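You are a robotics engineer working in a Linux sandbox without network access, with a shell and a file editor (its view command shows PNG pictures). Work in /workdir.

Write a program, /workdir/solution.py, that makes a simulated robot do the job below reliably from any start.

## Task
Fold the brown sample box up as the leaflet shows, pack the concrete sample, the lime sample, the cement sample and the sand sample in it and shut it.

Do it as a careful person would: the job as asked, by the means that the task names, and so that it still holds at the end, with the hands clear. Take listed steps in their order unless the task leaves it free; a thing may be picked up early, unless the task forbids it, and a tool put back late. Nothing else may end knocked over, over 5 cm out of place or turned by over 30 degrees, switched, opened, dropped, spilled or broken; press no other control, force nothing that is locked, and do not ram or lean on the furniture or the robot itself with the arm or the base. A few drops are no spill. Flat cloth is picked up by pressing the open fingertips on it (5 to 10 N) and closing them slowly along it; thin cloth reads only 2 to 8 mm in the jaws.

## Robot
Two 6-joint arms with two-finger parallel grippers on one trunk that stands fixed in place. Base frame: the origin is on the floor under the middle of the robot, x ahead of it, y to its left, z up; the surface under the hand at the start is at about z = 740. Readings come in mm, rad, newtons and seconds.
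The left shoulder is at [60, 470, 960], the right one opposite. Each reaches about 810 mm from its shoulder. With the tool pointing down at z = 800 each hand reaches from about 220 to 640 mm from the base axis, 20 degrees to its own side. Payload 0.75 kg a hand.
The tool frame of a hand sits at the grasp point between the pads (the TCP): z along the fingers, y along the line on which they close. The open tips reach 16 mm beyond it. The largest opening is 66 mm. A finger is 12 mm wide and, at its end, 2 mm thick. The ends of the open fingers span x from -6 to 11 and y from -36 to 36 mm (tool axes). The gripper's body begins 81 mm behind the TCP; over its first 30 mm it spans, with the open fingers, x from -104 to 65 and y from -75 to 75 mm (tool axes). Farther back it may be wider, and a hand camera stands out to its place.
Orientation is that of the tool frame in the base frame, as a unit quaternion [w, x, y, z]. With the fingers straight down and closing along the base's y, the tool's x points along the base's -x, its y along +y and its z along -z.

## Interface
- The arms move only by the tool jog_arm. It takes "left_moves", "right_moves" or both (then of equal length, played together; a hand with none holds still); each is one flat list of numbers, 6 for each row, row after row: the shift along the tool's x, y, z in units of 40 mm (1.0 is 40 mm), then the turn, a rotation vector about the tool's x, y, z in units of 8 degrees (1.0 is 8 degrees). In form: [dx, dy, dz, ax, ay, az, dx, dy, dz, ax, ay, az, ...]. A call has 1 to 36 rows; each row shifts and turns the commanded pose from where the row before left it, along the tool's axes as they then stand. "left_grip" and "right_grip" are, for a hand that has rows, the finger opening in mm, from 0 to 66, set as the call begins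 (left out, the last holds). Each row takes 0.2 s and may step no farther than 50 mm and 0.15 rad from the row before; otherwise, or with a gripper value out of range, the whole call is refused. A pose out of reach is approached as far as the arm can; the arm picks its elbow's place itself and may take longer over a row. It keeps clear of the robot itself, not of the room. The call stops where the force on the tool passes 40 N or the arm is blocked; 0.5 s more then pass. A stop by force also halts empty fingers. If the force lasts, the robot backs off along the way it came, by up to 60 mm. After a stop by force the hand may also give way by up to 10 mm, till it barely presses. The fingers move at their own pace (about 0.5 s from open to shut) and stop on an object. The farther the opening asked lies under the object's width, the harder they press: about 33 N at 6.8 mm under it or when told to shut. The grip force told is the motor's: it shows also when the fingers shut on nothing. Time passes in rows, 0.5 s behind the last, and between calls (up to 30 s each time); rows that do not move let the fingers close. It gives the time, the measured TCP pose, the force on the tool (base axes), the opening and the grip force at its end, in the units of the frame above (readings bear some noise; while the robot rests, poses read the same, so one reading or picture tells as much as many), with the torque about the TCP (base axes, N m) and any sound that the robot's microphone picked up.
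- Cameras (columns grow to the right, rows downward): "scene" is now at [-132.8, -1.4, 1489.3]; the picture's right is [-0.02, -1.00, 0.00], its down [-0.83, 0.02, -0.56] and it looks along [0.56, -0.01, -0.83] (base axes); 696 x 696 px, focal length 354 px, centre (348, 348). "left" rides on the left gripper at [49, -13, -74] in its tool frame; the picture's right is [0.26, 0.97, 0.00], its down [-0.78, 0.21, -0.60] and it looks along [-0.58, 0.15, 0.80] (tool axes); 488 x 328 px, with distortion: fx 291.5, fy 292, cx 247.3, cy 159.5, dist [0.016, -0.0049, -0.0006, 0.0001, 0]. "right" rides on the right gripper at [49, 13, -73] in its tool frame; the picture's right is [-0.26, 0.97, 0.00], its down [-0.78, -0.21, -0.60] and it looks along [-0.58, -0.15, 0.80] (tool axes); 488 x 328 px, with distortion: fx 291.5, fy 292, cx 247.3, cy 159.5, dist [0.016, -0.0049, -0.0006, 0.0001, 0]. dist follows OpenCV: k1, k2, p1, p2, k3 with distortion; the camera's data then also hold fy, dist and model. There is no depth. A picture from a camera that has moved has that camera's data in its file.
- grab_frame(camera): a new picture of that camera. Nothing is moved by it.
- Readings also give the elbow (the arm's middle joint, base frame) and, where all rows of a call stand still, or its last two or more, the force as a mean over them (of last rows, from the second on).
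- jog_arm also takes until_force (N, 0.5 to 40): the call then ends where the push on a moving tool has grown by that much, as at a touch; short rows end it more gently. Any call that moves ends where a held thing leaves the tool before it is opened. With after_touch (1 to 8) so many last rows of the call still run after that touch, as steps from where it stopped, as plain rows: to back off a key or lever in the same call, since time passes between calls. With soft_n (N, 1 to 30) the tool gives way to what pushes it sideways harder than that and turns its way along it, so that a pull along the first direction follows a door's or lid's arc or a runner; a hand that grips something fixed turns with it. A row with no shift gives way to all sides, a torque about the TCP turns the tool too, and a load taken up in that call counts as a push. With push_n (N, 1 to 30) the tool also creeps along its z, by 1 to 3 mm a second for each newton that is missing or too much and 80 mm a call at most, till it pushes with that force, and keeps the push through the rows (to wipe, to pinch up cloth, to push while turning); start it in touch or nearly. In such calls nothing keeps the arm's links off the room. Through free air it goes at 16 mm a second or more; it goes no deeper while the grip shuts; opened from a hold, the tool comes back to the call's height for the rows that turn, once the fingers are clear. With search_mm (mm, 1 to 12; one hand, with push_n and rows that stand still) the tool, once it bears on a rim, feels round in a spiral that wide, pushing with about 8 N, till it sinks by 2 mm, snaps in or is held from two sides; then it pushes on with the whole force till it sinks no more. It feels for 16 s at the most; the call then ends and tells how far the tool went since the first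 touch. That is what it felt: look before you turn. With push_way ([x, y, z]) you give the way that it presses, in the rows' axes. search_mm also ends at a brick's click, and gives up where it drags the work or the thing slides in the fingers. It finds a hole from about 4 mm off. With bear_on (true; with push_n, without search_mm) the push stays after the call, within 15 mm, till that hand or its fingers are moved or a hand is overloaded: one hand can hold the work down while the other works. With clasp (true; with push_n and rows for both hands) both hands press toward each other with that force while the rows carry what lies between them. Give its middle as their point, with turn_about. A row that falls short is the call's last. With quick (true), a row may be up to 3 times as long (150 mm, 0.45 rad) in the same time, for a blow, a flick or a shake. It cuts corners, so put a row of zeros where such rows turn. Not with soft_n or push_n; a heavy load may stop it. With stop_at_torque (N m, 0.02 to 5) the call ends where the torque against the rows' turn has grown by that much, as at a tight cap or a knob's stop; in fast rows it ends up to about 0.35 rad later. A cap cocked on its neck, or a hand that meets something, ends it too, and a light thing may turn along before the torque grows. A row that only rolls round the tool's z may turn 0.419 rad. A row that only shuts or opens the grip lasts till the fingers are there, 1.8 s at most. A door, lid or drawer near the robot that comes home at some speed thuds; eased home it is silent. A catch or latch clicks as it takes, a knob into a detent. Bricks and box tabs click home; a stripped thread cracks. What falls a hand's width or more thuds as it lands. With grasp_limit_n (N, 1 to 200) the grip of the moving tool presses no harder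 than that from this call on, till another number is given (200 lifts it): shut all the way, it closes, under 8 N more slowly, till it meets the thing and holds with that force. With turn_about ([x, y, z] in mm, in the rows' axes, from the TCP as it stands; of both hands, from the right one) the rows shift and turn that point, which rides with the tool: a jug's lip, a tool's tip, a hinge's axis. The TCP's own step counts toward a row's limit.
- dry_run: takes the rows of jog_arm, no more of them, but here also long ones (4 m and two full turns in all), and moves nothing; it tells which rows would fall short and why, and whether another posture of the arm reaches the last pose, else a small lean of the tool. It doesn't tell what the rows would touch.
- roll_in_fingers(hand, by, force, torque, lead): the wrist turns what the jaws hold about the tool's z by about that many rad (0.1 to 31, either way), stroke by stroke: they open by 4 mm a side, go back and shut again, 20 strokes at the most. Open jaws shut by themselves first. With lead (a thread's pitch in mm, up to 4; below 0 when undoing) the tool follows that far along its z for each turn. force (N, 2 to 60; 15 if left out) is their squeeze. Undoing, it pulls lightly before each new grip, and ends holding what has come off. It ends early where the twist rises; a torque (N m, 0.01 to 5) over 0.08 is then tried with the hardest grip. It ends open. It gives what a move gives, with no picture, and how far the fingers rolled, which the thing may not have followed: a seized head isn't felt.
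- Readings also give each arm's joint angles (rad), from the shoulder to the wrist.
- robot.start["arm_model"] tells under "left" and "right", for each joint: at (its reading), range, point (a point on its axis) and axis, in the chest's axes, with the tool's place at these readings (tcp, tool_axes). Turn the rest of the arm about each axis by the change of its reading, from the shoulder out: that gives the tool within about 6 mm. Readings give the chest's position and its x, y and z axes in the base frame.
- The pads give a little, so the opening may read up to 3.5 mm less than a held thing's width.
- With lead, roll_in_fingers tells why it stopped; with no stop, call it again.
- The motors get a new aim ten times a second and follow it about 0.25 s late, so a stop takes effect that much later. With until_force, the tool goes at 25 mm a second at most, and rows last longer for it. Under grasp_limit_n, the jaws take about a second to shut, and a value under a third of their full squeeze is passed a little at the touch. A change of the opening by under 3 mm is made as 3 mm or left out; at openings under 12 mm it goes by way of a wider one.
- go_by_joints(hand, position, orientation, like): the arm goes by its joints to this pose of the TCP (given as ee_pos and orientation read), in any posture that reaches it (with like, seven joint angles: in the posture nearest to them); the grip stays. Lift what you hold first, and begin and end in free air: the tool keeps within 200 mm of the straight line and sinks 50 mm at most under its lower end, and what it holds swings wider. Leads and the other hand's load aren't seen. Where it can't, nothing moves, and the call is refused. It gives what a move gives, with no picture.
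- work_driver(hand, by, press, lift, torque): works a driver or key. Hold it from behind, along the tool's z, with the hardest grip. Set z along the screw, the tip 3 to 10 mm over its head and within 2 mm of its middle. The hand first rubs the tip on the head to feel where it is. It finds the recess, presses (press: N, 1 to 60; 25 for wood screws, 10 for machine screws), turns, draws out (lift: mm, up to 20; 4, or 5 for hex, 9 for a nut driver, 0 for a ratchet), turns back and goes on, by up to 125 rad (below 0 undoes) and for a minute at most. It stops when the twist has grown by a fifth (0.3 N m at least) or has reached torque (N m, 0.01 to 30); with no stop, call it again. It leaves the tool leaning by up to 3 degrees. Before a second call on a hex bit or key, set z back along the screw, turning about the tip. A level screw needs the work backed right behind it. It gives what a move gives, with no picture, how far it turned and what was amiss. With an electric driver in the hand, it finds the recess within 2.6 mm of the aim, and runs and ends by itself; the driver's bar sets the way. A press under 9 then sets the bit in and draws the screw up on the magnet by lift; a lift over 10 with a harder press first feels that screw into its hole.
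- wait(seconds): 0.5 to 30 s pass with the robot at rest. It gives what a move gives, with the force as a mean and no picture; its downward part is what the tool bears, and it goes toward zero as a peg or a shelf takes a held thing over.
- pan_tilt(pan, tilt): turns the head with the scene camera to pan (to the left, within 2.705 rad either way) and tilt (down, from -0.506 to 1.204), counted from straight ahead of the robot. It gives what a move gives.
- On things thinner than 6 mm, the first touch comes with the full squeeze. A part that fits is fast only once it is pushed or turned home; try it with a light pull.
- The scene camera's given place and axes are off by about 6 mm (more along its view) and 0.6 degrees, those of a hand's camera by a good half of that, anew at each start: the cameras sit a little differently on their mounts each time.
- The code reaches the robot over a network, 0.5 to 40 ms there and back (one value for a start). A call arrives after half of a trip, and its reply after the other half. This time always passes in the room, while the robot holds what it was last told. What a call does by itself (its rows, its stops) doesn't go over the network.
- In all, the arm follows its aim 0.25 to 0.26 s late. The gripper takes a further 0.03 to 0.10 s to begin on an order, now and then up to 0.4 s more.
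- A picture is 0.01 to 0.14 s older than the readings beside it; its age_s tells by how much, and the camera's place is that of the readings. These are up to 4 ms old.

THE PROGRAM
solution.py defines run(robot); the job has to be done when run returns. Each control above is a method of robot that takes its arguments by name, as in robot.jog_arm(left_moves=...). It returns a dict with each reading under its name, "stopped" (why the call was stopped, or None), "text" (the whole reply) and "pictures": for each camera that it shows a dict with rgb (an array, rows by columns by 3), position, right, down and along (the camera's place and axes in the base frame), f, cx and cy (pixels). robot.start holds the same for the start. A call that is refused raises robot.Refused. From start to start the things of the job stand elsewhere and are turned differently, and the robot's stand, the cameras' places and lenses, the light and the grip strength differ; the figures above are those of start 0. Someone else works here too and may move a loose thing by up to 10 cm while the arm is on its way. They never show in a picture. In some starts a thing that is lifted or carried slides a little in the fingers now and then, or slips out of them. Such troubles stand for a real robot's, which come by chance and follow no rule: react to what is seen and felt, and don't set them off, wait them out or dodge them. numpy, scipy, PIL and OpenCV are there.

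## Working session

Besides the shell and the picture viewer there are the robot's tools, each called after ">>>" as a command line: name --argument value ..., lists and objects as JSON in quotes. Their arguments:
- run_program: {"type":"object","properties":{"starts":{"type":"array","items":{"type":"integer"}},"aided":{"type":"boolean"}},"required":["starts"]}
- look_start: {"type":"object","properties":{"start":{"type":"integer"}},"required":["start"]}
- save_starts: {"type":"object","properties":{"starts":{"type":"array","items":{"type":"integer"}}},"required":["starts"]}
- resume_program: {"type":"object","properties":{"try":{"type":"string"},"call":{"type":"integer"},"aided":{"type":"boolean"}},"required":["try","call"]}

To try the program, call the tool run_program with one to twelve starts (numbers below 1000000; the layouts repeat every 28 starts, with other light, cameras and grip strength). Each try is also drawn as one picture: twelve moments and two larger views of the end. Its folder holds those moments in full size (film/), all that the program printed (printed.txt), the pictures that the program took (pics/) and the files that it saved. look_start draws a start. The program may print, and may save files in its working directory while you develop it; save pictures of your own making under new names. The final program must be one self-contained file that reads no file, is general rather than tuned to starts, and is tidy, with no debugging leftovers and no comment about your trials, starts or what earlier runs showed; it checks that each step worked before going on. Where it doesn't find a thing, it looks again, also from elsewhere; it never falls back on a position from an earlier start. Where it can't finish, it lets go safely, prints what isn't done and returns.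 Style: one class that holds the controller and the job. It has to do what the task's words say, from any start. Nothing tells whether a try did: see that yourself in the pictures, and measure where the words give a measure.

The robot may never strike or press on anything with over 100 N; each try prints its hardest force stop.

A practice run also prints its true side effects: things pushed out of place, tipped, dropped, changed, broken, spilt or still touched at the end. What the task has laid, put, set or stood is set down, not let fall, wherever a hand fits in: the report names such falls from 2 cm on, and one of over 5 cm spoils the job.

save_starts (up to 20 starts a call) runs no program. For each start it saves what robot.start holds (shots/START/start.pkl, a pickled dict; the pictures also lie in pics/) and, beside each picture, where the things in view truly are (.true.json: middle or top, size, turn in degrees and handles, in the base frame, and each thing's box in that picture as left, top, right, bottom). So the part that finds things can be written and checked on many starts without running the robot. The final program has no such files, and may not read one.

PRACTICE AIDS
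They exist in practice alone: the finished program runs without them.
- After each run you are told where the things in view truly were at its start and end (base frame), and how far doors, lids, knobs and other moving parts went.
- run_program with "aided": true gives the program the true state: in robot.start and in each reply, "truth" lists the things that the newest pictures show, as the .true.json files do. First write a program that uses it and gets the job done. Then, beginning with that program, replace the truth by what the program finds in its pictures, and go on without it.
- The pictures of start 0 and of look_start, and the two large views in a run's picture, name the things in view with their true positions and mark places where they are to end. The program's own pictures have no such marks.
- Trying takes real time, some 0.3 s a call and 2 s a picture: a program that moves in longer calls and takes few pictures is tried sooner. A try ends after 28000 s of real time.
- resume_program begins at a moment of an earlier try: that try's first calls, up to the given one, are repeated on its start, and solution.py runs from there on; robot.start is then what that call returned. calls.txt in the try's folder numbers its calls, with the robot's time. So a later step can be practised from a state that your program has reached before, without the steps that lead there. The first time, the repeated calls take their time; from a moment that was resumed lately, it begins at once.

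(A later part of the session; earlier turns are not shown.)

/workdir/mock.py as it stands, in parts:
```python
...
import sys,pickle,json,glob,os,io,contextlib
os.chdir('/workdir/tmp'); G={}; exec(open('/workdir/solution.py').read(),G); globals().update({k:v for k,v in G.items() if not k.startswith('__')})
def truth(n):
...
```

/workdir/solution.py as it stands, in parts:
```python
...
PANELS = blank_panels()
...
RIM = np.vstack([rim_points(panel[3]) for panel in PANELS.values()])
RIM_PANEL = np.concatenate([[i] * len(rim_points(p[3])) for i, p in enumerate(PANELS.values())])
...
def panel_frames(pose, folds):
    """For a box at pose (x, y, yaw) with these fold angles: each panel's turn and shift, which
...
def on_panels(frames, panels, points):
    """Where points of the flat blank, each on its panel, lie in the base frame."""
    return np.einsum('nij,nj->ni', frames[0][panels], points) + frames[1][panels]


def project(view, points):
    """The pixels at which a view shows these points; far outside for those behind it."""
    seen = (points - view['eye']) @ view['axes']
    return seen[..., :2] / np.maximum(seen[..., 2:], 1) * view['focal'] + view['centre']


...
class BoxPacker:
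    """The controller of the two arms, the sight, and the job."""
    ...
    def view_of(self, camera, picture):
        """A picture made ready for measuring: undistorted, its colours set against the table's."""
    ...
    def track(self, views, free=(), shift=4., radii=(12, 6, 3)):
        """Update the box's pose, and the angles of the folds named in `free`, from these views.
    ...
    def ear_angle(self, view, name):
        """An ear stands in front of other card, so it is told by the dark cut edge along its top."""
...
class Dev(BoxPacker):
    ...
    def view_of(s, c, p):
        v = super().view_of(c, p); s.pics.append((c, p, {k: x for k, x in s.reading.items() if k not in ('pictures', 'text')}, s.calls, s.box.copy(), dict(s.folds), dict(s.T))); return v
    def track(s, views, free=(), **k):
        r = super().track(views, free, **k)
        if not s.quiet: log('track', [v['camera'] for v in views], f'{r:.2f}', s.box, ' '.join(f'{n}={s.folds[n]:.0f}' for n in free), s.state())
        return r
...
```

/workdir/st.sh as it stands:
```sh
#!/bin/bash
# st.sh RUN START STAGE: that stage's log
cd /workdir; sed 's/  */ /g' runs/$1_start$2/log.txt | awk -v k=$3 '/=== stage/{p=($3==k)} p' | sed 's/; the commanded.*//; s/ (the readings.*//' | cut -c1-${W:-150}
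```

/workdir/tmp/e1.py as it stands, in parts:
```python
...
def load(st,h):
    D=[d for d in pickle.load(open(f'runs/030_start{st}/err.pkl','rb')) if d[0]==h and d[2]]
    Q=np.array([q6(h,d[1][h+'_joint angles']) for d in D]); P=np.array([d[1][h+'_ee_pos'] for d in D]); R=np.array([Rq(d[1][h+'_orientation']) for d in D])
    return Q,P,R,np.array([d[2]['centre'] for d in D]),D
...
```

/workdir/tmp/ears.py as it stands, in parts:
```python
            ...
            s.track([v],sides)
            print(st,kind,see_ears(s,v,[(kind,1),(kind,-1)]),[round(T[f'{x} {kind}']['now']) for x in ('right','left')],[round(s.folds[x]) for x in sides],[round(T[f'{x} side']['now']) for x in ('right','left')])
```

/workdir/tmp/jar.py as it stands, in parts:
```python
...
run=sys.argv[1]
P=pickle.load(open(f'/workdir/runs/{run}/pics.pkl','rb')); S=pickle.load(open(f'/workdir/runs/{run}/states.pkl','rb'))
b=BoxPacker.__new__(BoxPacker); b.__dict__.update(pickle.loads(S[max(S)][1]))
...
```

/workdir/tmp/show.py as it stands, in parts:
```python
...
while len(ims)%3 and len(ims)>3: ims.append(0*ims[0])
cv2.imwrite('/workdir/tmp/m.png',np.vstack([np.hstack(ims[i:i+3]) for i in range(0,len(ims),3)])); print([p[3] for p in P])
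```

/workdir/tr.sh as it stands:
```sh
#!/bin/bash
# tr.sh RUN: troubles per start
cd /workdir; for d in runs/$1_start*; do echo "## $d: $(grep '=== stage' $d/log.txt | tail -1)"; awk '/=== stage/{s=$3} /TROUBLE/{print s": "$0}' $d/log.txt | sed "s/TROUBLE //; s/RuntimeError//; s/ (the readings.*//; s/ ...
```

>>> run_program --starts '[0,2,5,7,10,13,21,23]' --aided true

```text
start 0: the program ran to its end; ended at 1289 s after 710 calls; force stops 0; side effects: none; picture: runs/065_start0/film.png
truly, at the start (base frame, mm): brown sample box middle [389.0, -81.0, 741.0], turned -6.0 degrees; concrete sample middle [363.0, -315.0, 754.0], turned 24.0 degrees; brown sample box inside top [390.0, -79.0, 743.0], turned -6.0 degrees; lime sample middle [431.0, 248.0, 756.0], turned 72.0 degrees; cement sample middle [579.0, -413.0, 756.0], turned -174.0 degrees; sand sample middle [308.0, 218.0, 756.0], turned -118.0 degrees; brown sample box back wall middle [399.0, 12.0, 741.0], turned to -0.0 degrees (shut 90.0, open 0.0); brown sample box lid middle [407.0, 100.0, 741.0], turned to 0.0 degrees (shut 90.0, open 0.0); brown sample box left back ear middle [286.0, 23.0, 741.0], turned to 0.0 degrees (shut 90.0, open 0.0); brown sample box left lid wing middle [305.0, 113.0, 741.0], turned to 0.0 degrees (shut 90.0, open 0.0); brown sample box inner wall middle [375.0, -223.0, 741.0], turned to 0.0 degrees (shut 90.0, open 0.0); brown sample box wall top middle [378.0, -198.0, 741.0], turned to -0.0 degrees (shut 90.0, open 0.0); brown sample box front wall middle [380.0, -174.0, 741.0], turned to -0.0 degrees (shut 90.0, open 0.0); brown sample box left front ear middle [268.0, -164.0, 741.0], turned to -0.0 degrees (shut 90.0, open 0.0); brown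 sample box left side middle [277.0, -70.0, 741.0], turned to 0.0 degrees (shut 90.0, open 0.0); brown sample box lid flap middle [416.0, 183.0, 741.0], turned to 0.0 degrees (shut 90.0, open 0.0)
truly, at the end (base frame, mm): brown sample box middle [394.0, -64.0, 741.0], turned -1.0 degrees; brown sample box inside top [394.0, -62.0, 743.0], turned -1.0 degrees; brown sample box wall top middle [392.0, -132.0, 785.0], turned to 89.4 degrees (shut 90.0, open 0.0); brown sample box front wall middle [392.0, -136.0, 763.0], turned to 89.3 degrees (shut 90.0, open 0.0); brown sample box inner wall middle [392.0, -128.0, 763.0], turned to 89.7 degrees (shut 90.0, open 0.0)
truly, parts that move: brown sample box back wall turns from 90 (shut) to 0 (open) degrees: -0 at the start, -2.2 to 90.7 on the way, 87.3 at the end; brown sample box lid turns from 90 (shut) to 0 (open) degrees: 0 at the start, -0.4 to 95.2 on the way, 95.2 at the end; brown sample box left back ear turns from 90 (shut) to 0 (open) degrees: 0 at the start, -22.9 to 159.5 on the way, 91.2 at the end; brown sample box left lid wing turns from 90 (shut) to 0 (open) degrees: 0 at the start, 0 to 172 on the way, 99.7 at the end; brown sample box inner wall turns from 90 (shut) to 0 (open) degrees: 0 at the start, 0 to 103.2 on the way, 89.7 at the end; brown sample box wall top turns from 90 (shut) to 0 (open) degrees: -0 at the start, -0 to 98.4 on the way, 89.4 at the end; brown sample box front wall turns from 90 (shut) to 0 (open) degrees: -0 at the start, -0.4 to 91.2 on the way, 89.3 at the end; brown sample box left front ear turns from 90 (shut) to 0 (open) degrees: -0 at the start, -22.9 to 153.8 on the way, 89.5 at the end

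start 2: the program ran to its end; ended at 780 s after 412 calls; force stops 1, the hardest at 40 N; side effects: none; picture: runs/065_start2/film.png
truly, at the start (base frame, mm): brown sample box middle [463.0, -75.0, 741.0], turned 40.0 degrees; concrete sample middle [290.0, -285.0, 754.0], turned 81.0 degrees; brown sample box inside top [462.0, -73.0, 743.0], turned 40.0 degrees; lime sample middle [488.0, 213.0, 756.0], turned -27.0 degrees; cement sample middle [479.0, -320.0, 756.0], turned 76.0 degrees; sand sample middle [658.0, 345.0, 756.0], turned 80.0 degrees; brown sample box left side middle [376.0, -148.0, 741.0], turned to 0.0 degrees (shut 90.0, open 0.0); brown sample box left back ear middle [317.0, -77.0, 741.0], turned to 0.0 degrees (shut 90.0, open 0.0); brown sample box left front ear middle [438.0, -220.0, 741.0], turned to -0.0 degrees (shut 90.0, open 0.0); brown sample box left lid wing middle [265.0, -1.0, 741.0], turned to 0.0 degrees (shut 90.0, open 0.0); brown sample box back wall middle [403.0, -3.0, 741.0], turned to -0.0 degrees (shut 90.0, open 0.0); brown sample box lid flap middle [292.0, 128.0, 741.0], turned to 0.0 degrees (shut 90.0, open 0.0); brown sample box front wall middle [523.0, -146.0, 741.0], turned to -0.0 degrees (shut 90.0, open 0.0); brown sample box lid middle [346.0, 64.0, 741.0], turned to 0.0 degrees (shut 90.0, open 0.0); brown sample box wall top middle [539.0, -165.0, 741.0], turned to -0.0 degrees (shut 90.0, open 0.0); brown sample box inner wall middle [555.0, -184.0, 741.0], turned to 0.0 degrees (shut 90.0, open 0.0)
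truly, at the end (base frame, mm): brown sample box middle [404.0, -70.0, 742.0], turned 0.0 degrees; concrete sample middle [286.0, -348.0, 754.0], turned 31.0 degrees; brown sample box inside top [404.0, -68.0, 743.0], turned 0.0 degrees; lime sample middle [506.0, 305.0, 756.0], turned -12.0 degrees; cement sample middle [497.0, -354.0, 756.0], turned 72.0 degrees; sand sample middle [658.0, 345.0, 756.0], turned 80.0 degrees; brown sample box inner wall middle [404.0, -212.0, 742.0], turned to 0.1 degrees (shut 90.0, open 0.0); brown sample box lid flap middle [406.0, 195.0, 742.0], turned to 0.2 degrees (shut 90.0, open 0.0); brown sample box wall top middle [404.0, -188.0, 742.0], turned to 0.0 degrees (shut 90.0, open 0.0); brown sample box front wall middle [404.0, -163.0, 742.0], turned to 0.2 degrees (shut 90.0, open 0.0); brown sample box right front ear middle [510.0, -160.0, 764.0], turned to -36.7 degrees (shut 90.0, open 0.0)
truly, parts that move: brown sample box left side turns from 90 (shut) to 0 (open) degrees: 0 at the start, 0 to 144.2 on the way, 84.4 at the end; brown sample box left back ear turns from 90 (shut) to 0 (open) degrees: 0 at the start, -23.1 to 158.1 on the way, 90.5 at the end; brown sample box left front ear turns from 90 (shut) to 0 (open) degrees: -0 at the start, -23.2 to 146.4 on the way, 82.9 at the end; brown sample box left lid wing turns from 90 (shut) to 0 (open) degrees: 0 at the start, 0 to 0.2 on the way, 0.2 at the end; brown sample box back wall turns from 90 (shut) to 0 (open) degrees: -0 at the start, -1.3 to 0.2 on the way, -0 at the end; brown sample box lid flap turns from 90 (shut) to 0 (open) degrees: 0 at the start, 0 to 0.3 on the way, 0.2 at the end; brown sample box front wall turns from 90 (shut) to 0 (open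) degrees: -0 at the start, -0.1 to 0.3 on the way, 0.2 at the end; brown sample box lid turns from 90 (shut) to 0 (open) degrees: 0 at the start, -0.1 to 1.2 on the way, 0 at the end

start 5: the program ran to its end; ended at 1466 s after 832 calls; force stops 0; side effects: none; picture: runs/065_start5/film.png
truly, at the start (base frame, mm): brown sample box middle [423.0, 128.0, 741.0], turned -33.0 degrees; concrete sample middle [335.0, -249.0, 754.0], turned 118.0 degrees; brown sample box inside top [424.0, 129.0, 743.0], turned -33.0 degrees; lime sample middle [375.0, 376.0, 756.0], turned 17.0 degrees; cement sample middle [535.0, -200.0, 756.0], turned 91.0 degrees; sand sample middle [521.0, 431.0, 756.0], turned 110.0 degrees; brown sample box inner wall middle [345.0, 8.0, 741.0], turned to 0.0 degrees (shut 90.0, open 0.0); brown sample box wall top middle [359.0, 29.0, 741.0], turned to -0.0 degrees (shut 90.0, open 0.0); brown sample box left back ear middle [378.0, 267.0, 741.0], turned to 0.0 degrees (shut 90.0, open 0.0); brown sample box front wall middle [372.0, 50.0, 741.0], turned to -0.0 degrees (shut 90.0, open 0.0); brown sample box left side middle [328.0, 189.0, 741.0], turned to 0.0 degrees (shut 90.0, open 0.0); brown sample box right front ear middle [466.0, -13.0, 741.0], turned to -0.0 degrees (shut 90.0, open 0.0); brown sample box left lid wing middle [436.0, 339.0, 741.0], turned to 0.0 degrees (shut 90.0, open 0.0); brown sample box back wall middle [474.0, 206.0, 741.0], turned to -0.0 degrees (shut 90.0, open 0.0); brown sample box left front ear middle [276.0, 109.0, 741.0], turned to -0.0 degrees (shut 90.0, open 0.0); brown sample box lid middle [521.0, 280.0, 741.0], turned to 0.0 degrees (shut 90.0, open 0.0)
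truly, at the end (base frame, mm): brown sample box middle [391.0, -72.0, 741.0], turned 0.0 degrees; brown sample box inside top [391.0, -70.0, 743.0], turned 0.0 degrees; brown sample box wall top middle [390.0, -140.0, 785.0], turned to 80.7 degrees (shut 90.0, open 0.0); brown sample box front wall middle [390.0, -144.0, 763.0], turned to 89.4 degrees (shut 90.0, open 0.0); brown sample box inner wall middle [390.0, -137.0, 764.0], turned to 98.2 degrees (shut 90.0, open 0.0)
truly, parts that move: brown sample box inner wall turns from 90 (shut) to 0 (open) degrees: 0 at the start, 0 to 109.4 on the way, 98.2 at the end; brown sample box wall top turns from 90 (shut) to 0 (open) degrees: -0 at the start, -0 to 98.6 on the way, 80.7 at the end; brown sample box left back ear turns from 90 (shut) to 0 (open) degrees: 0 at the start, -25.4 to 161.6 on the way, 91.3 at the end; brown sample box front wall turns from 90 (shut) to 0 (open) degrees: -0 at the start, -0.3 to 90.9 on the way, 89.4 at the end; brown sample box left side turns from 90 (shut) to 0 (open) degrees: 0 at the start, 0 to 145 on the way, 90.6 at the end; brown sample box right front ear turns from 90 (shut) to 0 (open) degrees: -0 at the start, -53.8 to 147.4 on the way, 89.6 at the end; brown sample box left lid wing turns from 90 (shut) to 0 (open) degrees: 0 at the start, 0 to 172 on the way, 99.3 at the end; brown sample box back wall turns from 90 (shut) to 0 (open) degrees: -0 at the start, -4.1 to 90.8 on the way, 87.2 at the end

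start 7: the program ran to its end; ended at 1287 s after 692 calls; force stops 0; side effects: none; picture: runs/065_start7/film.png
truly, at the start (base frame, mm): brown sample box middle [355.0, 76.0, 741.0], turned 167.0 degrees; concrete sample middle [539.0, -294.0, 754.0], turned -37.0 degrees; brown sample box inside top [354.0, 74.0, 743.0], turned 167.0 degrees; lime sample middle [311.0, 394.0, 756.0], turned 93.0 degrees; cement sample middle [340.0, -278.0, 756.0], turned 48.0 degrees; sand sample middle [409.0, 290.0, 756.0], turned -110.0 degrees; brown sample box lid middle [314.0, -100.0, 741.0], turned to 0.0 degrees (shut 90.0, open 0.0); brown sample box inner wall middle [387.0, 215.0, 741.0], turned to 0.0 degrees (shut 90.0, open 0.0); brown sample box wall top middle [382.0, 191.0, 741.0], turned to -0.0 degrees (shut 90.0, open 0.0); brown sample box left lid wing middle [413.0, -127.0, 741.0], turned to 0.0 degrees (shut 90.0, open 0.0); brown sample box lid flap middle [295.0, -182.0, 741.0], turned to 0.0 degrees (shut 90.0, open 0.0); brown sample box back wall middle [334.0, -15.0, 741.0], turned to -0.0 degrees (shut 90.0, open 0.0); brown sample box front wall middle [376.0, 167.0, 741.0], turned to -0.0 degrees (shut 90.0, open 0.0); brown sample box left front ear middle [486.0, 143.0, 741.0], turned to -0.0 degrees (shut 90.0, open 0.0); brown sample box left back ear middle [444.0, -40.0, 741.0], turned to 0.0 degrees (shut 90.0, open 0.0); brown sample box right lid wing middle [212.0, -80.0, 741.0], turned to 0.0 degrees (shut 90.0, open 0.0)
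truly, at the end (base frame, mm): sand sample middle [424.0, 84.0, 759.0], turned 177.0 degrees; brown sample box wall top middle [386.0, 129.0, 785.0], turned to 81.4 degrees (shut 90.0, open 0.0); brown sample box inner wall middle [386.0, 125.0, 764.0], turned to 97.6 degrees (shut 90.0, open 0.0)
truly, parts that move: brown sample box lid turns from 90 (shut) to 0 (open) degrees: 0 at the start, -0.3 to 94.2 on the way, 94.2 at the end; brown sample box inner wall turns from 90 (shut) to 0 (open) degrees: 0 at the start, 0 to 110.5 on the way, 97.6 at the end; brown sample box wall top turns from 90 (shut) to 0 (open) degrees: -0 at the start, -0 to 98.5 on the way, 81.4 at the end; brown sample box left lid wing turns from 90 (shut) to 0 (open) degrees: 0 at the start, 0 to 172 on the way, 100.1 at the end; brown sample box lid flap turns from 90 (shut) to 0 (open) degrees: 0 at the start, 0 to 122 on the way, 86.8 at the end; brown sample box back wall turns from 90 (shut) to 0 (open) degrees: -0 at the start, -3.1 to 90.7 on the way, 87.2 at the end; brown sample box front wall turns from 90 (shut) to 0 (open) degrees: -0 at the start, -0.3 to 91 on the way, 89.4 at the end; brown sample box left front ear turns from 90 (shut) to 0 (open) degrees: -0 at the start, -10.5 to 147.3 on the way, 89.5 at the end

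start 10: the program ran to its end; ended at 1071 s after 596 calls; force stops 0; side effects: none; picture: runs/065_start10/film.png
truly, at the start (base frame, mm): brown sample box middle [484.0, 172.0, 741.0], turned -180.0 degrees; concrete sample middle [530.0, -211.0, 754.0], turned 83.0 degrees; brown sample box inside top [484.0, 170.0, 743.0], turned -180.0 degrees; lime sample middle [413.0, 432.0, 756.0], turned 112.0 degrees; cement sample middle [611.0, -129.0, 756.0], turned 55.0 degrees; sand sample middle [585.0, 422.0, 756.0], turned -130.0 degrees; brown sample box right lid wing middle [382.0, -13.0, 741.0], turned to 0.0 degrees (shut 90.0, open 0.0); brown sample box lid flap middle [486.0, -93.0, 741.0], turned to 0.0 degrees (shut 90.0, open 0.0); brown sample box lid middle [485.0, -10.0, 741.0], turned to 0.0 degrees (shut 90.0, open 0.0); brown sample box right back ear middle [372.0, 78.0, 741.0], turned to 0.0 degrees (shut 90.0, open 0.0); brown sample box inner wall middle [483.0, 314.0, 741.0], turned to 0.0 degrees (shut 90.0, open 0.0); brown sample box wall top middle [483.0, 290.0, 741.0], turned to -0.0 degrees (shut 90.0, open 0.0); brown sample box front wall middle [483.0, 265.0, 741.0], turned to -0.0 degrees (shut 90.0, open 0.0); brown sample box right front ear middle [370.0, 266.0, 741.0], turned to -0.0 degrees (shut 90.0, open 0.0); brown sample box back wall middle [485.0, 78.0, 741.0], turned to -0.0 degrees (shut 90.0, open 0.0); brown sample box left front ear middle [596.0, 268.0, 741.0], turned to -0.0 degrees (shut 90.0, open 0.0)
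truly, at the end (base frame, mm): brown sample box middle [392.0, 83.0, 741.0], turned -180.0 degrees; concrete sample middle [530.0, -300.0, 754.0], turned 16.0 degrees; brown sample box inside top [392.0, 81.0, 743.0], turned -180.0 degrees; lime sample middle [413.0, 432.0, 756.0], turned 112.0 degrees; cement sample middle [601.0, -374.0, 756.0], turned 41.0 degrees; sand sample middle [585.0, 422.0, 756.0], turned -130.0 degrees; brown sample box wall top middle [392.0, 151.0, 785.0], turned to 80.6 degrees (shut 90.0, open 0.0); brown sample box lid flap middle [392.0, -97.0, 890.0], turned to 58.0 degrees (shut 90.0, open 0.0); brown sample box front wall middle [392.0, 155.0, 763.0], turned to 89.4 degrees (shut 90.0, open 0.0); brown sample box inner wall middle [392.0, 148.0, 764.0], turned to 98.3 degrees (shut 90.0, open 0.0)
truly, parts that move: brown sample box right lid wing turns from 90 (shut) to 0 (open) degrees: 0 at the start, 0 to 172 on the way, 99.4 at the end; brown sample box lid flap turns from 90 (shut) to 0 (open) degrees: 0 at the start, 0 to 110.1 on the way, 58 at the end; brown sample box lid turns from 90 (shut) to 0 (open) degrees: 0 at the start, -0.5 to 38.2 on the way, 15.5 at the end; brown sample box right back ear turns from 90 (shut) to 0 (open) degrees: 0 at the start, -23.4 to 159.7 on the way, 91.5 at the end; brown sample box inner wall turns from 90 (shut) to 0 (open) degrees: 0 at the start, 0 to 108.6 on the way, 98.3 at the end; brown sample box wall top turns from 90 (shut) to 0 (open) degrees: -0 at the start, -0 to 98.4 on the way, 80.6 at the end; brown sample box front wall turns from 90 (shut) to 0 (open) degrees: -0 at the start, -0.4 to 91.2 on the way, 89.4 at the end; brown sample box right front ear turns from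 90 (shut) to 0 (open) degrees: -0 at the start, -23.5 to 150 on the way, 89.5 at the end

start 13: the program ran to its end; ended at 1058 s after 570 calls; force stops 0; side effects: none; picture: runs/065_start13/film.png
truly, at the start (base frame, mm): brown sample box middle [459.0, 122.0, 741.0], turned -180.0 degrees; concrete sample middle [624.0, -381.0, 754.0], turned 55.0 degrees; brown sample box inside top [459.0, 120.0, 743.0], turned -180.0 degrees; lime sample middle [532.0, 450.0, 756.0], turned 155.0 degrees; cement sample middle [445.0, -344.0, 756.0], turned -9.0 degrees; sand sample middle [581.0, 326.0, 756.0], turned 11.0 degrees; brown sample box right lid wing middle [356.0, -62.0, 741.0], turned to 0.0 degrees (shut 90.0, open 0.0); brown sample box lid flap middle [459.0, -143.0, 741.0], turned to 0.0 degrees (shut 90.0, open 0.0); brown sample box lid middle [459.0, -59.0, 741.0], turned to 0.0 degrees (shut 90.0, open 0.0); brown sample box right back ear middle [346.0, 29.0, 741.0], turned to 0.0 degrees (shut 90.0, open 0.0); brown sample box right front ear middle [346.0, 217.0, 741.0], turned to -0.0 degrees (shut 90.0, open 0.0); brown sample box right side middle [346.0, 122.0, 741.0], turned to 0.0 degrees (shut 90.0, open 0.0); brown sample box front wall middle [459.0, 215.0, 741.0], turned to -0.0 degrees (shut 90.0, open 0.0); brown sample box wall top middle [459.0, 240.0, 741.0], turned to -0.0 degrees (shut 90.0, open 0.0); brown sample box back wall middle [459.0, 29.0, 741.0], turned to -0.0 degrees (shut 90.0, open 0.0); brown sample box inner wall middle [459.0, 265.0, 741.0], turned to 0.0 degrees (shut 90.0, open 0.0)
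truly, at the end (base frame, mm): brown sample box middle [416.0, 72.0, 741.0], turned -177.0 degrees; concrete sample middle [624.0, -381.0, 754.0], turned 55.0 degrees; brown sample box inside top [416.0, 70.0, 743.0], turned -177.0 degrees; lime sample middle [532.0, 450.0, 756.0], turned 155.0 degrees; cement sample middle [445.0, -344.0, 756.0], turned -9.0 degrees; sand sample middle [590.0, 368.0, 756.0], turned 12.0 degrees; brown sample box lid flap middle [431.0, -178.0, 783.0], turned to 63.2 degrees (shut 90.0, open 0.0); brown sample box wall top middle [412.0, 141.0, 785.0], turned to 81.1 degrees (shut 90.0, open 0.0); brown sample box inner wall middle [412.0, 137.0, 764.0], turned to 97.8 degrees (shut 90.0, open 0.0); brown sample box right lid wing middle [343.0, -113.0, 772.0], turned to 99.9 degrees (shut 90.0, open 0.0)
truly, parts that move: brown sample box right lid wing turns from 90 (shut) to 0 (open) degrees: 0 at the start, -0.2 to 172 on the way, 99.9 at the end; brown sample box lid flap turns from 90 (shut) to 0 (open) degrees: 0 at the start, 0 to 110.3 on the way, 63.2 at the end; brown sample box lid turns from 90 (shut) to 0 (open) degrees: 0 at the start, -0.4 to 30 on the way, 3.7 at the end; brown sample box right back ear turns from 90 (shut) to 0 (open) degrees: 0 at the start, -23.8 to 157.9 on the way, 88.9 at the end; brown sample box right front ear turns from 90 (shut) to 0 (open) degrees: -0 at the start, -23.8 to 148.8 on the way, 89.5 at the end; brown sample box right side turns from 90 (shut) to 0 (open) degrees: 0 at the start, -0.4 to 144.5 on the way, 90.4 at the end; brown sample box front wall turns from 90 (shut) to 0 (open) degrees: -0 at the start, -0.3 to 91.1 on the way, 89.4 at the end; brown sample box wall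 top turns from 90 (shut) to 0 (open) degrees: -0 at the start, -0 to 98.5 on the way, 81.1 at the end

start 21: the program ran to its end; ended at 1331 s after 729 calls; force stops 0; side effects: none; picture: runs/065_start21/film.png
truly, at the start (base frame, mm): brown sample box middle [486.0, -38.0, 741.0], turned 5.0 degrees; concrete sample middle [332.0, -233.0, 754.0], turned 55.0 degrees; brown sample box inside top [486.0, -36.0, 743.0], turned 5.0 degrees; lime sample middle [437.0, 333.0, 756.0], turned 59.0 degrees; cement sample middle [469.0, -311.0, 756.0], turned -119.0 degrees; sand sample middle [445.0, 489.0, 756.0], turned 105.0 degrees; brown sample box left front ear middle [382.0, -142.0, 741.0], turned to -0.0 degrees (shut 90.0, open 0.0); brown sample box left side middle [373.0, -47.0, 741.0], turned to 0.0 degrees (shut 90.0, open 0.0); brown sample box left lid wing middle [367.0, 137.0, 741.0], turned to 0.0 degrees (shut 90.0, open 0.0); brown sample box lid flap middle [463.0, 226.0, 741.0], turned to 0.0 degrees (shut 90.0, open 0.0); brown sample box lid middle [470.0, 143.0, 741.0], turned to 0.0 degrees (shut 90.0, open 0.0); brown sample box left back ear middle [366.0, 45.0, 741.0], turned to 0.0 degrees (shut 90.0, open 0.0); brown sample box front wall middle [494.0, -130.0, 741.0], turned to -0.0 degrees (shut 90.0, open 0.0); brown sample box wall top middle [496.0, -155.0, 741.0], turned to -0.0 degrees (shut 90.0, open 0.0); brown sample box inner wall middle [499.0, -180.0, 741.0], turned to 0.0 degrees (shut 90.0, open 0.0); brown sample box back wall middle [478.0, 55.0, 741.0], turned to -0.0 degrees (shut 90.0, open 0.0)
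truly, at the end (base frame, mm): brown sample box middle [404.0, -82.0, 741.0], turned -4.0 degrees; brown sample box inside top [404.0, -80.0, 743.0], turned -4.0 degrees; brown sample box wall top middle [399.0, -150.0, 785.0], turned to 82.3 degrees (shut 90.0, open 0.0); brown sample box front wall middle [399.0, -153.0, 763.0], turned to 89.4 degrees (shut 90.0, open 0.0); brown sample box inner wall middle [399.0, -146.0, 764.0], turned to 96.7 degrees (shut 90.0, open 0.0)
truly, parts that move: brown sample box left front ear turns from 90 (shut) to 0 (open) degrees: -0 at the start, -18.8 to 151.6 on the way, 89.5 at the end; brown sample box left side turns from 90 (shut) to 0 (open) degrees: 0 at the start, 0 to 142.6 on the way, 89.7 at the end; brown sample box left lid wing turns from 90 (shut) to 0 (open) degrees: 0 at the start, 0 to 172 on the way, 99.4 at the end; brown sample box lid flap turns from 90 (shut) to 0 (open) degrees: 0 at the start, 0 to 124.1 on the way, 84.1 at the end; brown sample box lid turns from 90 (shut) to 0 (open) degrees: 0 at the start, -0.2 to 95.5 on the way, 94.9 at the end; brown sample box left back ear turns from 90 (shut) to 0 (open) degrees: 0 at the start, -18.8 to 162.4 on the way, 92 at the end; brown sample box front wall turns from 90 (shut) to 0 (open) degrees: -0 at the start, -0.4 to 91.3 on the way, 89.4 at the end; brown sample box wall top turns from 90 (shut) to 0 (open) degrees: -0 at the start, -0 to 97.9 on the way, 82.3 at the end

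start 23: the program ran to its end; ended at 696 s after 353 calls; force stops 0; side effects: none; picture: runs/065_start23/film.png
truly, at the start (base frame, mm): brown sample box middle [472.0, 155.0, 741.0], turned -178.0 degrees; concrete sample middle [392.0, -210.0, 754.0], turned 92.0 degrees; brown sample box inside top [472.0, 153.0, 743.0], turned -178.0 degrees; lime sample middle [337.0, 407.0, 756.0], turned -136.0 degrees; cement sample middle [638.0, -105.0, 756.0], turned -81.0 degrees; sand sample middle [481.0, 453.0, 756.0], turned -165.0 degrees; brown sample box right front ear middle [355.0, 246.0, 741.0], turned to -0.0 degrees (shut 90.0, open 0.0); brown sample box inner wall middle [466.0, 297.0, 741.0], turned to 0.0 degrees (shut 90.0, open 0.0); brown sample box wall top middle [467.0, 273.0, 741.0], turned to -0.0 degrees (shut 90.0, open 0.0); brown sample box front wall middle [468.0, 248.0, 741.0], turned to -0.0 degrees (shut 90.0, open 0.0); brown sample box right lid wing middle [377.0, -33.0, 741.0], turned to 0.0 degrees (shut 90.0, open 0.0); brown sample box right back ear middle [363.0, 58.0, 741.0], turned to 0.0 degrees (shut 90.0, open 0.0); brown sample box right side middle [359.0, 150.0, 741.0], turned to 0.0 degrees (shut 90.0, open 0.0); brown sample box lid middle [480.0, -26.0, 741.0], turned to 0.0 degrees (shut 90.0, open 0.0); brown sample box lid flap middle [483.0, -110.0, 741.0], turned to 0.0 degrees (shut 90.0, open 0.0); brown sample box left front ear middle [581.0, 255.0, 741.0], turned to -0.0 degrees (shut 90.0, open 0.0)
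truly, at the end (base frame, mm): brown sample box middle [404.0, 71.0, 742.0], turned -179.0 degrees; concrete sample middle [391.0, -303.0, 754.0], turned 30.0 degrees; brown sample box inside top [404.0, 69.0, 743.0], turned -179.0 degrees; lime sample middle [332.0, 411.0, 756.0], turned -134.0 degrees; cement sample middle [570.0, -305.0, 756.0], turned -51.0 degrees; sand sample middle [481.0, 453.0, 756.0], turned -165.0 degrees; brown sample box inner wall middle [402.0, 213.0, 742.0], turned to -0.0 degrees (shut 90.0, open 0.0); brown sample box lid flap middle [407.0, -194.0, 742.0], turned to 0.1 degrees (shut 90.0, open 0.0); brown sample box wall top middle [402.0, 189.0, 742.0], turned to -0.0 degrees (shut 90.0, open 0.0); brown sample box right front ear middle [336.0, 139.0, 766.0], turned to 87.1 degrees (shut 90.0, open 0.0); brown sample box front wall middle [403.0, 164.0, 742.0], turned to 0.1 degrees (shut 90.0, open 0.0)
truly, parts that move: brown sample box right front ear turns from 90 (shut) to 0 (open) degrees: -0 at the start, -20 to 154.8 on the way, 87.1 at the end; brown sample box inner wall turns from 90 (shut) to 0 (open) degrees: 0 at the start, 0 to 0 on the way, -0 at the end; brown sample box wall top turns from 90 (shut) to 0 (open) degrees: -0 at the start, -0 to -0 on the way, -0 at the end; brown sample box front wall turns from 90 (shut) to 0 (open) degrees: -0 at the start, -0 to 0.1 on the way, 0.1 at the end; brown sample box right lid wing turns from 90 (shut) to 0 (open) degrees: 0 at the start, 0 to 0.2 on the way, 0.2 at the end; brown sample box right back ear turns from 90 (shut) to 0 (open) degrees: 0 at the start, -20 to 161.8 on the way, 89.9 at the end; brown sample box right side turns from 90 (shut) to 0 (open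) degrees: 0 at the start, 0 to 143 on the way, 84.1 at the end; brown sample box lid turns from 90 (shut) to 0 (open) degrees: 0 at the start, -0.1 to 0.4 on the way, 0 at the end
```

```bash
cd /workdir && ./tr.sh 065
```

```text
## runs/065_start0: === stage 12 after call 710
1: carry<set_aside<clear_space<bring_box<fold_side ('the lime sample is not in the fingers')
## runs/065_start10: === stage 10 after call 591
5: fold_front ('the front wall has not come up')
10: plan_carry<carry<pack ('the concrete sample is out of reach')
10: plan_carry<carry<pack ('the concrete sample is out of reach')
10: plan_carry<carry<pack ('the concrete sample is out of reach')
## runs/065_start13: === stage 9 after call 508
9: raise_back_wall ('the back wall has not come up')
9: locate_box<slide_box<bring_box<raise_back_wall ('the box is not where it can be made out')
9: locate_box<bring_box<raise_back_wall ('the box is not where it can be made out')
## runs/065_start2: === stage 4 after call 304
3: settle<come_down<fold_ear<fold_ears<<lambda> ('stopped in row 1 (right hand): the force on the tool passed its limit at 40 N
4: fold_ears<<lambda> ('an ear has sprung back')
4: fold_ears<<lambda> ('an ear has sprung back')
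4: fold_ears<<lambda> ('an ear has sprung back')
## runs/065_start21: === stage 12 after call 729
## runs/065_start23: === stage 4 after call 258
4: fold_ears<<lambda> ('an ear has sprung back')
4: fold_ears<<lambda> ('an ear has sprung back')
4: fold_ears<<lambda> ('an ear has sprung back')
## runs/065_start5: === stage 12 after call 832
1: carry<set_aside<clear_space<bring_box<fold_side ('the concrete sample is not in the fingers')
3: fold_ears<<lambda> ('an ear has sprung back')
## runs/065_start7: === stage 12 after call 692
```

```bash
cd /workdir && F='s/^\[[0-9]*\] //; s/box([^)]*)//'; for s in 0 2 5 7 10 13 21 23; do echo -n "$s: "; for k in 1 2; do ./st.sh 065 $s $k | grep "^wait30\|raise_panel" | tail -3 | grep -o "S[-+]=[0-9]*\|FE[-+]=[-0-9]*" | tr '\n' ' '; echo -n "| "; done; echo; done; ./st.sh 065 2 2 | grep "lead\|wait" | sed "$F"; echo; ./st.sh 065 23 4 | grep "fold_ear\|TROU\|track.*side" | sed "$F" | head -32
```

```text
0: S-=144 FE-=-22 S-=86 FE-=-10 | S+=146 FE+=-27 S+=87 FE+=-13 | 
2: S-=144 FE-=-22 FE-=-23 S-=86 FE-=-10 | S+=158 FE+=-71 FE+=-72 S+=95 FE+=-41 | 
5: S-=145 FE-=-25 S-=87 FE-=-12 | S+=150 FE+=-41 S+=153 FE+=-54 S+=91 FE+=-29 | 
7: S+=144 FE+=-23 FE+=-24 S+=86 FE+=-11 | S-=139 FE-=-10 S-=83 FE-=-1 | 
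10: S+=144 FE+=-23 S+=86 FE+=-11 | S-=145 FE-=-26 S-=87 FE-=-13 | 
13: S+=144 FE+=-23 S+=86 FE+=-11 | S-=143 FE-=-19 S-=85 FE-=-8 | 
21: S-=142 FE-=-19 S-=85 FE-=-8 | S+=145 FE+=-25 S+=86 FE+=-12 | 
23: S+=143 FE+=-20 S+=85 FE+=-8 | S-=145 FE-=-26 S-=87 FE-=-12 | 
lead r(101,0,35)e(0,0,4)F(-4,-7,2)  S+=75 
lead r(95,0,36)e(2,0,3)F(3,-3,4) S+=87 
lead r(78,1,29)e(-7,1,-3)F(3,-2,6) S+=125 
lead r(75,2,26)e(-3,2,-3)F(-4,-6,4) S+=132 
lead r(74,2,26)e(0,2,-1)F(-1,-3,3) S+=134 
lead r(73,1,26)e(2,1,0)F(1,-1,4) S+=136 BE+=-3 FE+=-3 
lead r(72,1,25)e(2,1,1)F(4,1,5)  S+=137 BE+=-5 FE+=-5 
lead r(72,0,25)e(3,0,2)F(12,7,7) S+=139 BE+=-9 FE+=-9 
lead r(70,0,23)e(3,0,2)F(9,5,8) S+=142 BE+=-15 FE+=-15 
lead r(70,0,23)e(3,0,3)F(12,6,12) S+=144 BE+=-20 FE+=-20 
wait30  S+=158 BE+=-71 FE+=-71 
wait30 BE+=-72 FE+=-72 

fold_ear r(48,85,12)e(-2,2,0) BE+=74 S+=85 
fold_ear r(88,105,14)e(-1,1,2)w46 BE+=35 
fold_ear r(58,48,13)e(-5,2,1) BE+=126 S+=83 
fold_ear r(79,42,12)e(-1,1,0)w13 BE+=162 S+=87 
fold_ear r(60,46,8)e(-2,2,-4)w56 BE+=130 
fold_ear r(52,90,87)e(-2,1,-3)w56 BE+=90 S+=84 
fold_ear r(-53,83,20)e(-3,1,8) BE-=75 
fold_ear r(-87,101,18)e(2,-3,6)w46 BE-=35 S-=86 
fold_ear r(-65,47,19)e(-1,1,7) BE-=130 S-=83 
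fold_ear r(-82,45,11)e(-3,3,-1)w14 BE-=160 S-=88 
fold_ear r(-59,46,12)e(3,1,0)w56 BE-=128 
fold_ear r(-50,90,88)e(3,2,-2)w56 BE-=90 
track ['right'] 0.89 [ 402.8 70.3 -179.3] ('side', 1)=84 ('side', -1)=88 
TROUBLE fold_ears < <lambda> RuntimeError('an ear has sprung back')
fold_ear r(-51,81,19)e(-2,-2,7) 
fold_ear r(-88,103,16)e(1,-1,4)w46 
fold_ear r(-66,47,17)e(-3,1,5) BE-=131 S-=85 
fold_ear r(-82,44,9)e(-2,3,-3)w15 BE-=158 
fold_ear r(-59,45,10)e(3,0,-2)w56 BE-=128 
fold_ear r(-52,90,90)e(1,2,0)w56 BE-=92 
track ['right'] 0.91 [ 403.8 69.8 -179.2] ('side', 1)=85 ('side', -1)=88 
TROUBLE fold_ears < <lambda> RuntimeError('an ear has sprung back')
fold_ear r(-51,82,20)e(-1,0,8) 
fold_ear r(-88,103,19)e(2,-1,7)w46 
fold_ear r(-65,48,20)e(-2,1,8) BE-=129 S-=84 
fold_ear r(-82,43,15)e(-3,2,3)w15 BE-=158 
fold_ear r(-61,44,12)e(1,0,0)w56 BE-=130 
fold_ear r(-52,90,91)e(2,1,1)w56 BE-=93 
track ['right'] 0.93 [ 405.9 68.9 -179.3] ('side', 1)=85 ('side', -1)=88 
TROUBLE fold_ears < <lambda> RuntimeError('an ear has sprung back')
```

```bash
cd /workdir && cat > tmp/ears2.py <<'E'
import pickle,cv2,numpy as np,sys
G={}; exec(open('/workdir/solution.py').read(),G); globals().update({k:v for k,v in G.items() if not k.startswith('__')})
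ims=[]
for run in sys.argv[1:]:
    S=pickle.load(open(f'runs/{run}/states.pkl','rb')); P=pickle.load(open(f'runs/{run}/pics.pkl','rb'))
    for stage,kind in ((3,'front ear'),(4,'back ear')):
        if stage not in S: continue
        s=BoxPacker.__new__(BoxPacker); s.__dict__.update(pickle.loads(S[stage][1]))
        for c,p,r,n,box,folds,T in [p for p in P if S[stage][0]<p[3]<=S.get(stage+1,[9999])[0] and p[0]!='scene'][-2:]:
            s.reading=r; s.box=box; s.folds=folds; v=s.view_of(c,p); sides=[('side',1),('side',-1)]
            s.track([v],sides); A=[s.ear_angle(v,(kind,k)) for k in (1,-1)]; t=[round(T[f'{x} {kind}']['now']) for x in ('right','left')]
            bad=max(abs(np.subtract(A,np.maximum(t,0))))>14
            if bad:
                print(run,n,kind,A,t,[round(s.folds[x]) for x in sides],[round(T[f'{x} side']['now']) for x in ('right','left')])
                im=np.ascontiguousarray(p['rgb'][...,::-1]).copy()
                top=np.isin(RIM_PANEL,[list(PANELS).index((kind,k)) for k in (1,-1)])&(abs(RIM[:,0])>124)
                for x,y in project(v,on_panels(panel_frames(s.box,{**s.folds,(kind,1):t[0],(kind,-1):t[1]}),RIM_PANEL[top],RIM[top,:3])): cv2.circle(im,(int(x),int(y)),0,(0,0,255),-1)
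                ims.append(im)
if ims: cv2.imwrite('tmp/m.png',np.hstack(ims[::2][:3]))
E
python3 tmp/ears2.py $(cd runs; ls -d 065* 058* 055*)
```

```text
055_start10 281 back ear [92, 0] [90, 90] [86, 84] [84, 83]
055_start23 285 back ear [100, 0] [91, 33] [86, 89] [84, 88]
058_start10 323 back ear [120, 32] [92, 31] [86, 79] [85, 82]
058_start10 352 back ear [120, 32] [92, 34] [86, 84] [85, 83]
058_start2 359 front ear [0, 0] [85, -80] [90, 88] [78, 86]
058_start2 402 front ear [92, 56] [85, -83] [90, 88] [78, 87]
065_start2 304 front ear [68, 76] [-37, 83] [102, 83] [83, 85]
065_start2 383 back ear [20, 92] [-32, 90] [94, 85] [94, 84]
065_start2 411 back ear [24, 92] [-32, 90] [94, 85] [95, 84]
065_start23 324 back ear [96, 16] [90, 92] [85, 88] [84, 84]
065_start23 352 back ear [96, 28] [90, 93] [85, 88] [84, 85]
065_start5 340 front ear [56, 56] [48, 1] [91, 85] [91, 87]
```

View /workdir/tmp/m.png

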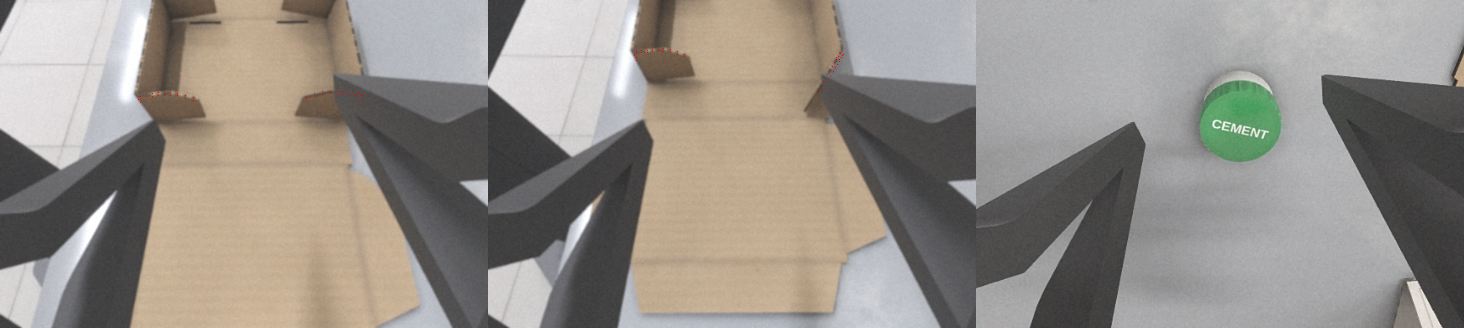

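```bash
cd /workdir && F='s/^\[[0-9]*\] //'; ./st.sh 065 13 9 | grep -v "^track \['scene'\] [01]\.[0-9]* \[[^]]*\] *$" | sed "$F" | head -30; echo; ./st.sh 065 10 5 | grep "swing\|raise_p\|track.*wall\|TROU\|lead" | sed "$F" | sed -n '5,26p'; ./st.sh 065 5 5 | grep "pinch_front\|click_front" | sed "$F" | head -20
```

```text
=== stage 9 after call 508
lift_off l(5,-20,16)e(5,-5,-12)w0 box(405,75,-179.0,t0) 
bear_down l(-3,-13,1)e(-3,-3,-2)w0F(-1,3,15) 
raise_back_wall r(-1,229,3)e(-1,1,0) 
raise_back_wall r(3,91,154)e(3,-1,1)F(6,6,0) box(404,76,-179.0,t0) lid=30 bw=60 
lead r(2,70,154)e(2,-1,-1)F(6,8,0) bw=68 
lead r(2,49,152)e(2,-1,-1)F(6,9,-1) bw=76 
lead r(-1,36,150)e(-1,0,-1)F(7,9,-1) lid=29 bw=82 
lead r(-1,37,151)e(-1,1,0)F(7,11,-1) lid=28 
wait5 lid=27 bw=83 
raise_back_wall r(4,257,151)e(4,1,-10) bw=37 lid=11 
lift_off l(2,-18,14)e(4,-5,-14)w0 box(402,78,-178.0,t0) 
track ['scene'] 0.84 [ 407.7 77.2 -178.4] back wall=27 lid=24 
TROUBLE raise_back_wall RuntimeError('the back wall has not come up')
track ['scene'] 0.84 [ 407.6 77.4 -178.3] back wall=27 lid=24 
track ['scene'] 0.84 [ 407.6 77.4 -178.3] back wall=27 lid=25 
track ['scene'] 0.84 [ 407.6 77.3 -178.4] back wall=28 lid=24 
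track ['scene'] 0.30 [ 416.6 -5.4 -223.3] back wall=56 lid=51 
track ['scene'] 0.40 [ 399.5 -16. -225.6] back wall=80 lid=28 
track ['scene'] 0.39 [ 402.3 -15.9 -226.7] back wall=79 lid=29 
slide_box l(6,-14,10)e(6,-4,-10)w0 r(5,193,12)e(5,3,-8)w0 box(413,134,177.0,t20) bw=33 fl=64 
settle box(413,135,178.0,t17) 
settle box(413,136,178.0,t16) 
slide_box l(-3,-9,7)e(-3,1,3)w0 r(0,191,6)e(0,1,2)w0 box(413,140,178.0,t15) bw=27 lid=10 
slide_box l(0,-12,2)e(0,-2,-2)w0F(-1,2,4) r(2,194,1)e(3,4,-3)w0F(2,2,6) box(411,144,178.0,t0) bw=14 lid=6 
slide_box l(-9,3,2)e(-1,0,-2)w0F(6,-7,5) r(0,209,2)e(2,7,-2)w0F(0,-3,-1) box(416,137,177.0,t3) bw=16 
TROUBLE locate_box < slide_box < bring_box < raise_back_wall RuntimeError('the box is not where it can be made out')
let_go l(-9,43,1)e(2,-1,-6)w0 box(414,139,177.0,t0) bw=14 
let_go l(-2,39,117)e(3,-2,-13)w0 box(412,140,178.0,t6) lid=7 bw=19 
let_go r(-74,250,1)e(0,2,-5)w0 

track ['scene'] 1.00 [ 399.1 69. -180.7] front wall=2 wall top=49 
swing_edge l(-3,-126,-1)e(-3,-3,0)F(7,-7,8) wt=61 iw=3 
swing_edge l(-1,-117,-1)e(-1,-1,0)F(4,-19,8) r(-1,55,4)e(-2,0,1)w0F(3,8,28) fw=2 wt=73 iw=2 
swing_edge l(5,-88,31)e(5,15,2)F(-2,-4,-2) wt=50 fw=68 FE-=85 
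raise_panel l(-1,-153,22)e(-1,3,2) r(-2,55,4)e(-3,1,1)w0F(7,6,29) fw=32 FE-=83 
track ['left', 'scene'] 0.98 [ 399.8 68.8 -180.9] front wall=32 
swing_edge l(-1,-117,12)e(-1,-1,2) 
swing_edge l(2,-107,11)e(2,0,2)F(6,-8,2) r(-1,55,4)e(-3,0,1)w0F(3,5,28) fw=33 
swing_edge l(1,-84,28)e(1,4,1)F(4,-8,-2) box(400,74,180.0,t1) fw=71 bw=1 FE-=86 S-=83 
lead l(1,-81,28)e(1,0,-4)F(-9,1,-6) box(400,74,180.0,t0) fw=76 FE+=87 FE-=87 
lead l(1,-80,31)e(1,0,-2)F(-8,2,-8) box(400,74,180.0,t1) 
raise_panel l(-1,-112,88)e(-1,-1,-2) r(-2,55,4)e(-4,0,1)w0F(1,-1,25) box(400,74,180.0,t0) fw=40 FE-=83 FE+=85 
track ['scene'] 0.91 [ 399.5 70.2 -180.3] front wall=23 wall top=40 inner wall=59 
TROUBLE fold_front RuntimeError('the front wall has not come up')
track ['scene'] 0.97 [ 397.1 67.3 -180.4] front wall=40 wall top=47 
pinch_front r(-2,-66,6)e(-2,3,-5)w10 fw=90 iw=109 wt=70 
pinch_front r(-3,-66,8)e(-3,2,-3)w8 box(408,-67,-1.0,t1) iw=106 wt=75 
pinch_front r(-3,-68,8)e(-3,1,-3)w16 box(407,-67,-1.0,t0) iw=102 wt=77 
pinch_front r(-3,-67,9)e(-3,1,-2)w8 box(407,-67,-2.0,t0) iw=100 wt=80 heard: click, click
pinch_front r(-3,-67,9)e(-3,2,-2)w9 
pinch_front r(-3,-67,9)e(-3,2,-2)w9 
pinch_front r(-3,-67,9)e(-3,1,-2)w9 
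pinch_front r(-2,-69,9)e(-2,0,-2)w24 iw=99 
pinch_front r(0,-67,76)e(0,2,-4)w24 
click_front r(3,-65,50)e(3,1,3)w40 
click_front r(3,-66,46)e(3,0,0)w40F(1,3,8) 
click_front r(2,-66,46)e(2,0,0)w40F(2,4,15) 
click_front r(2,-66,47)e(2,0,1)w40F(4,5,20) 
click_front r(2,-65,48)e(2,1,2)w39F(-1,2,22) 
click_front r(2,-66,89)e(2,0,-1)w40 
```

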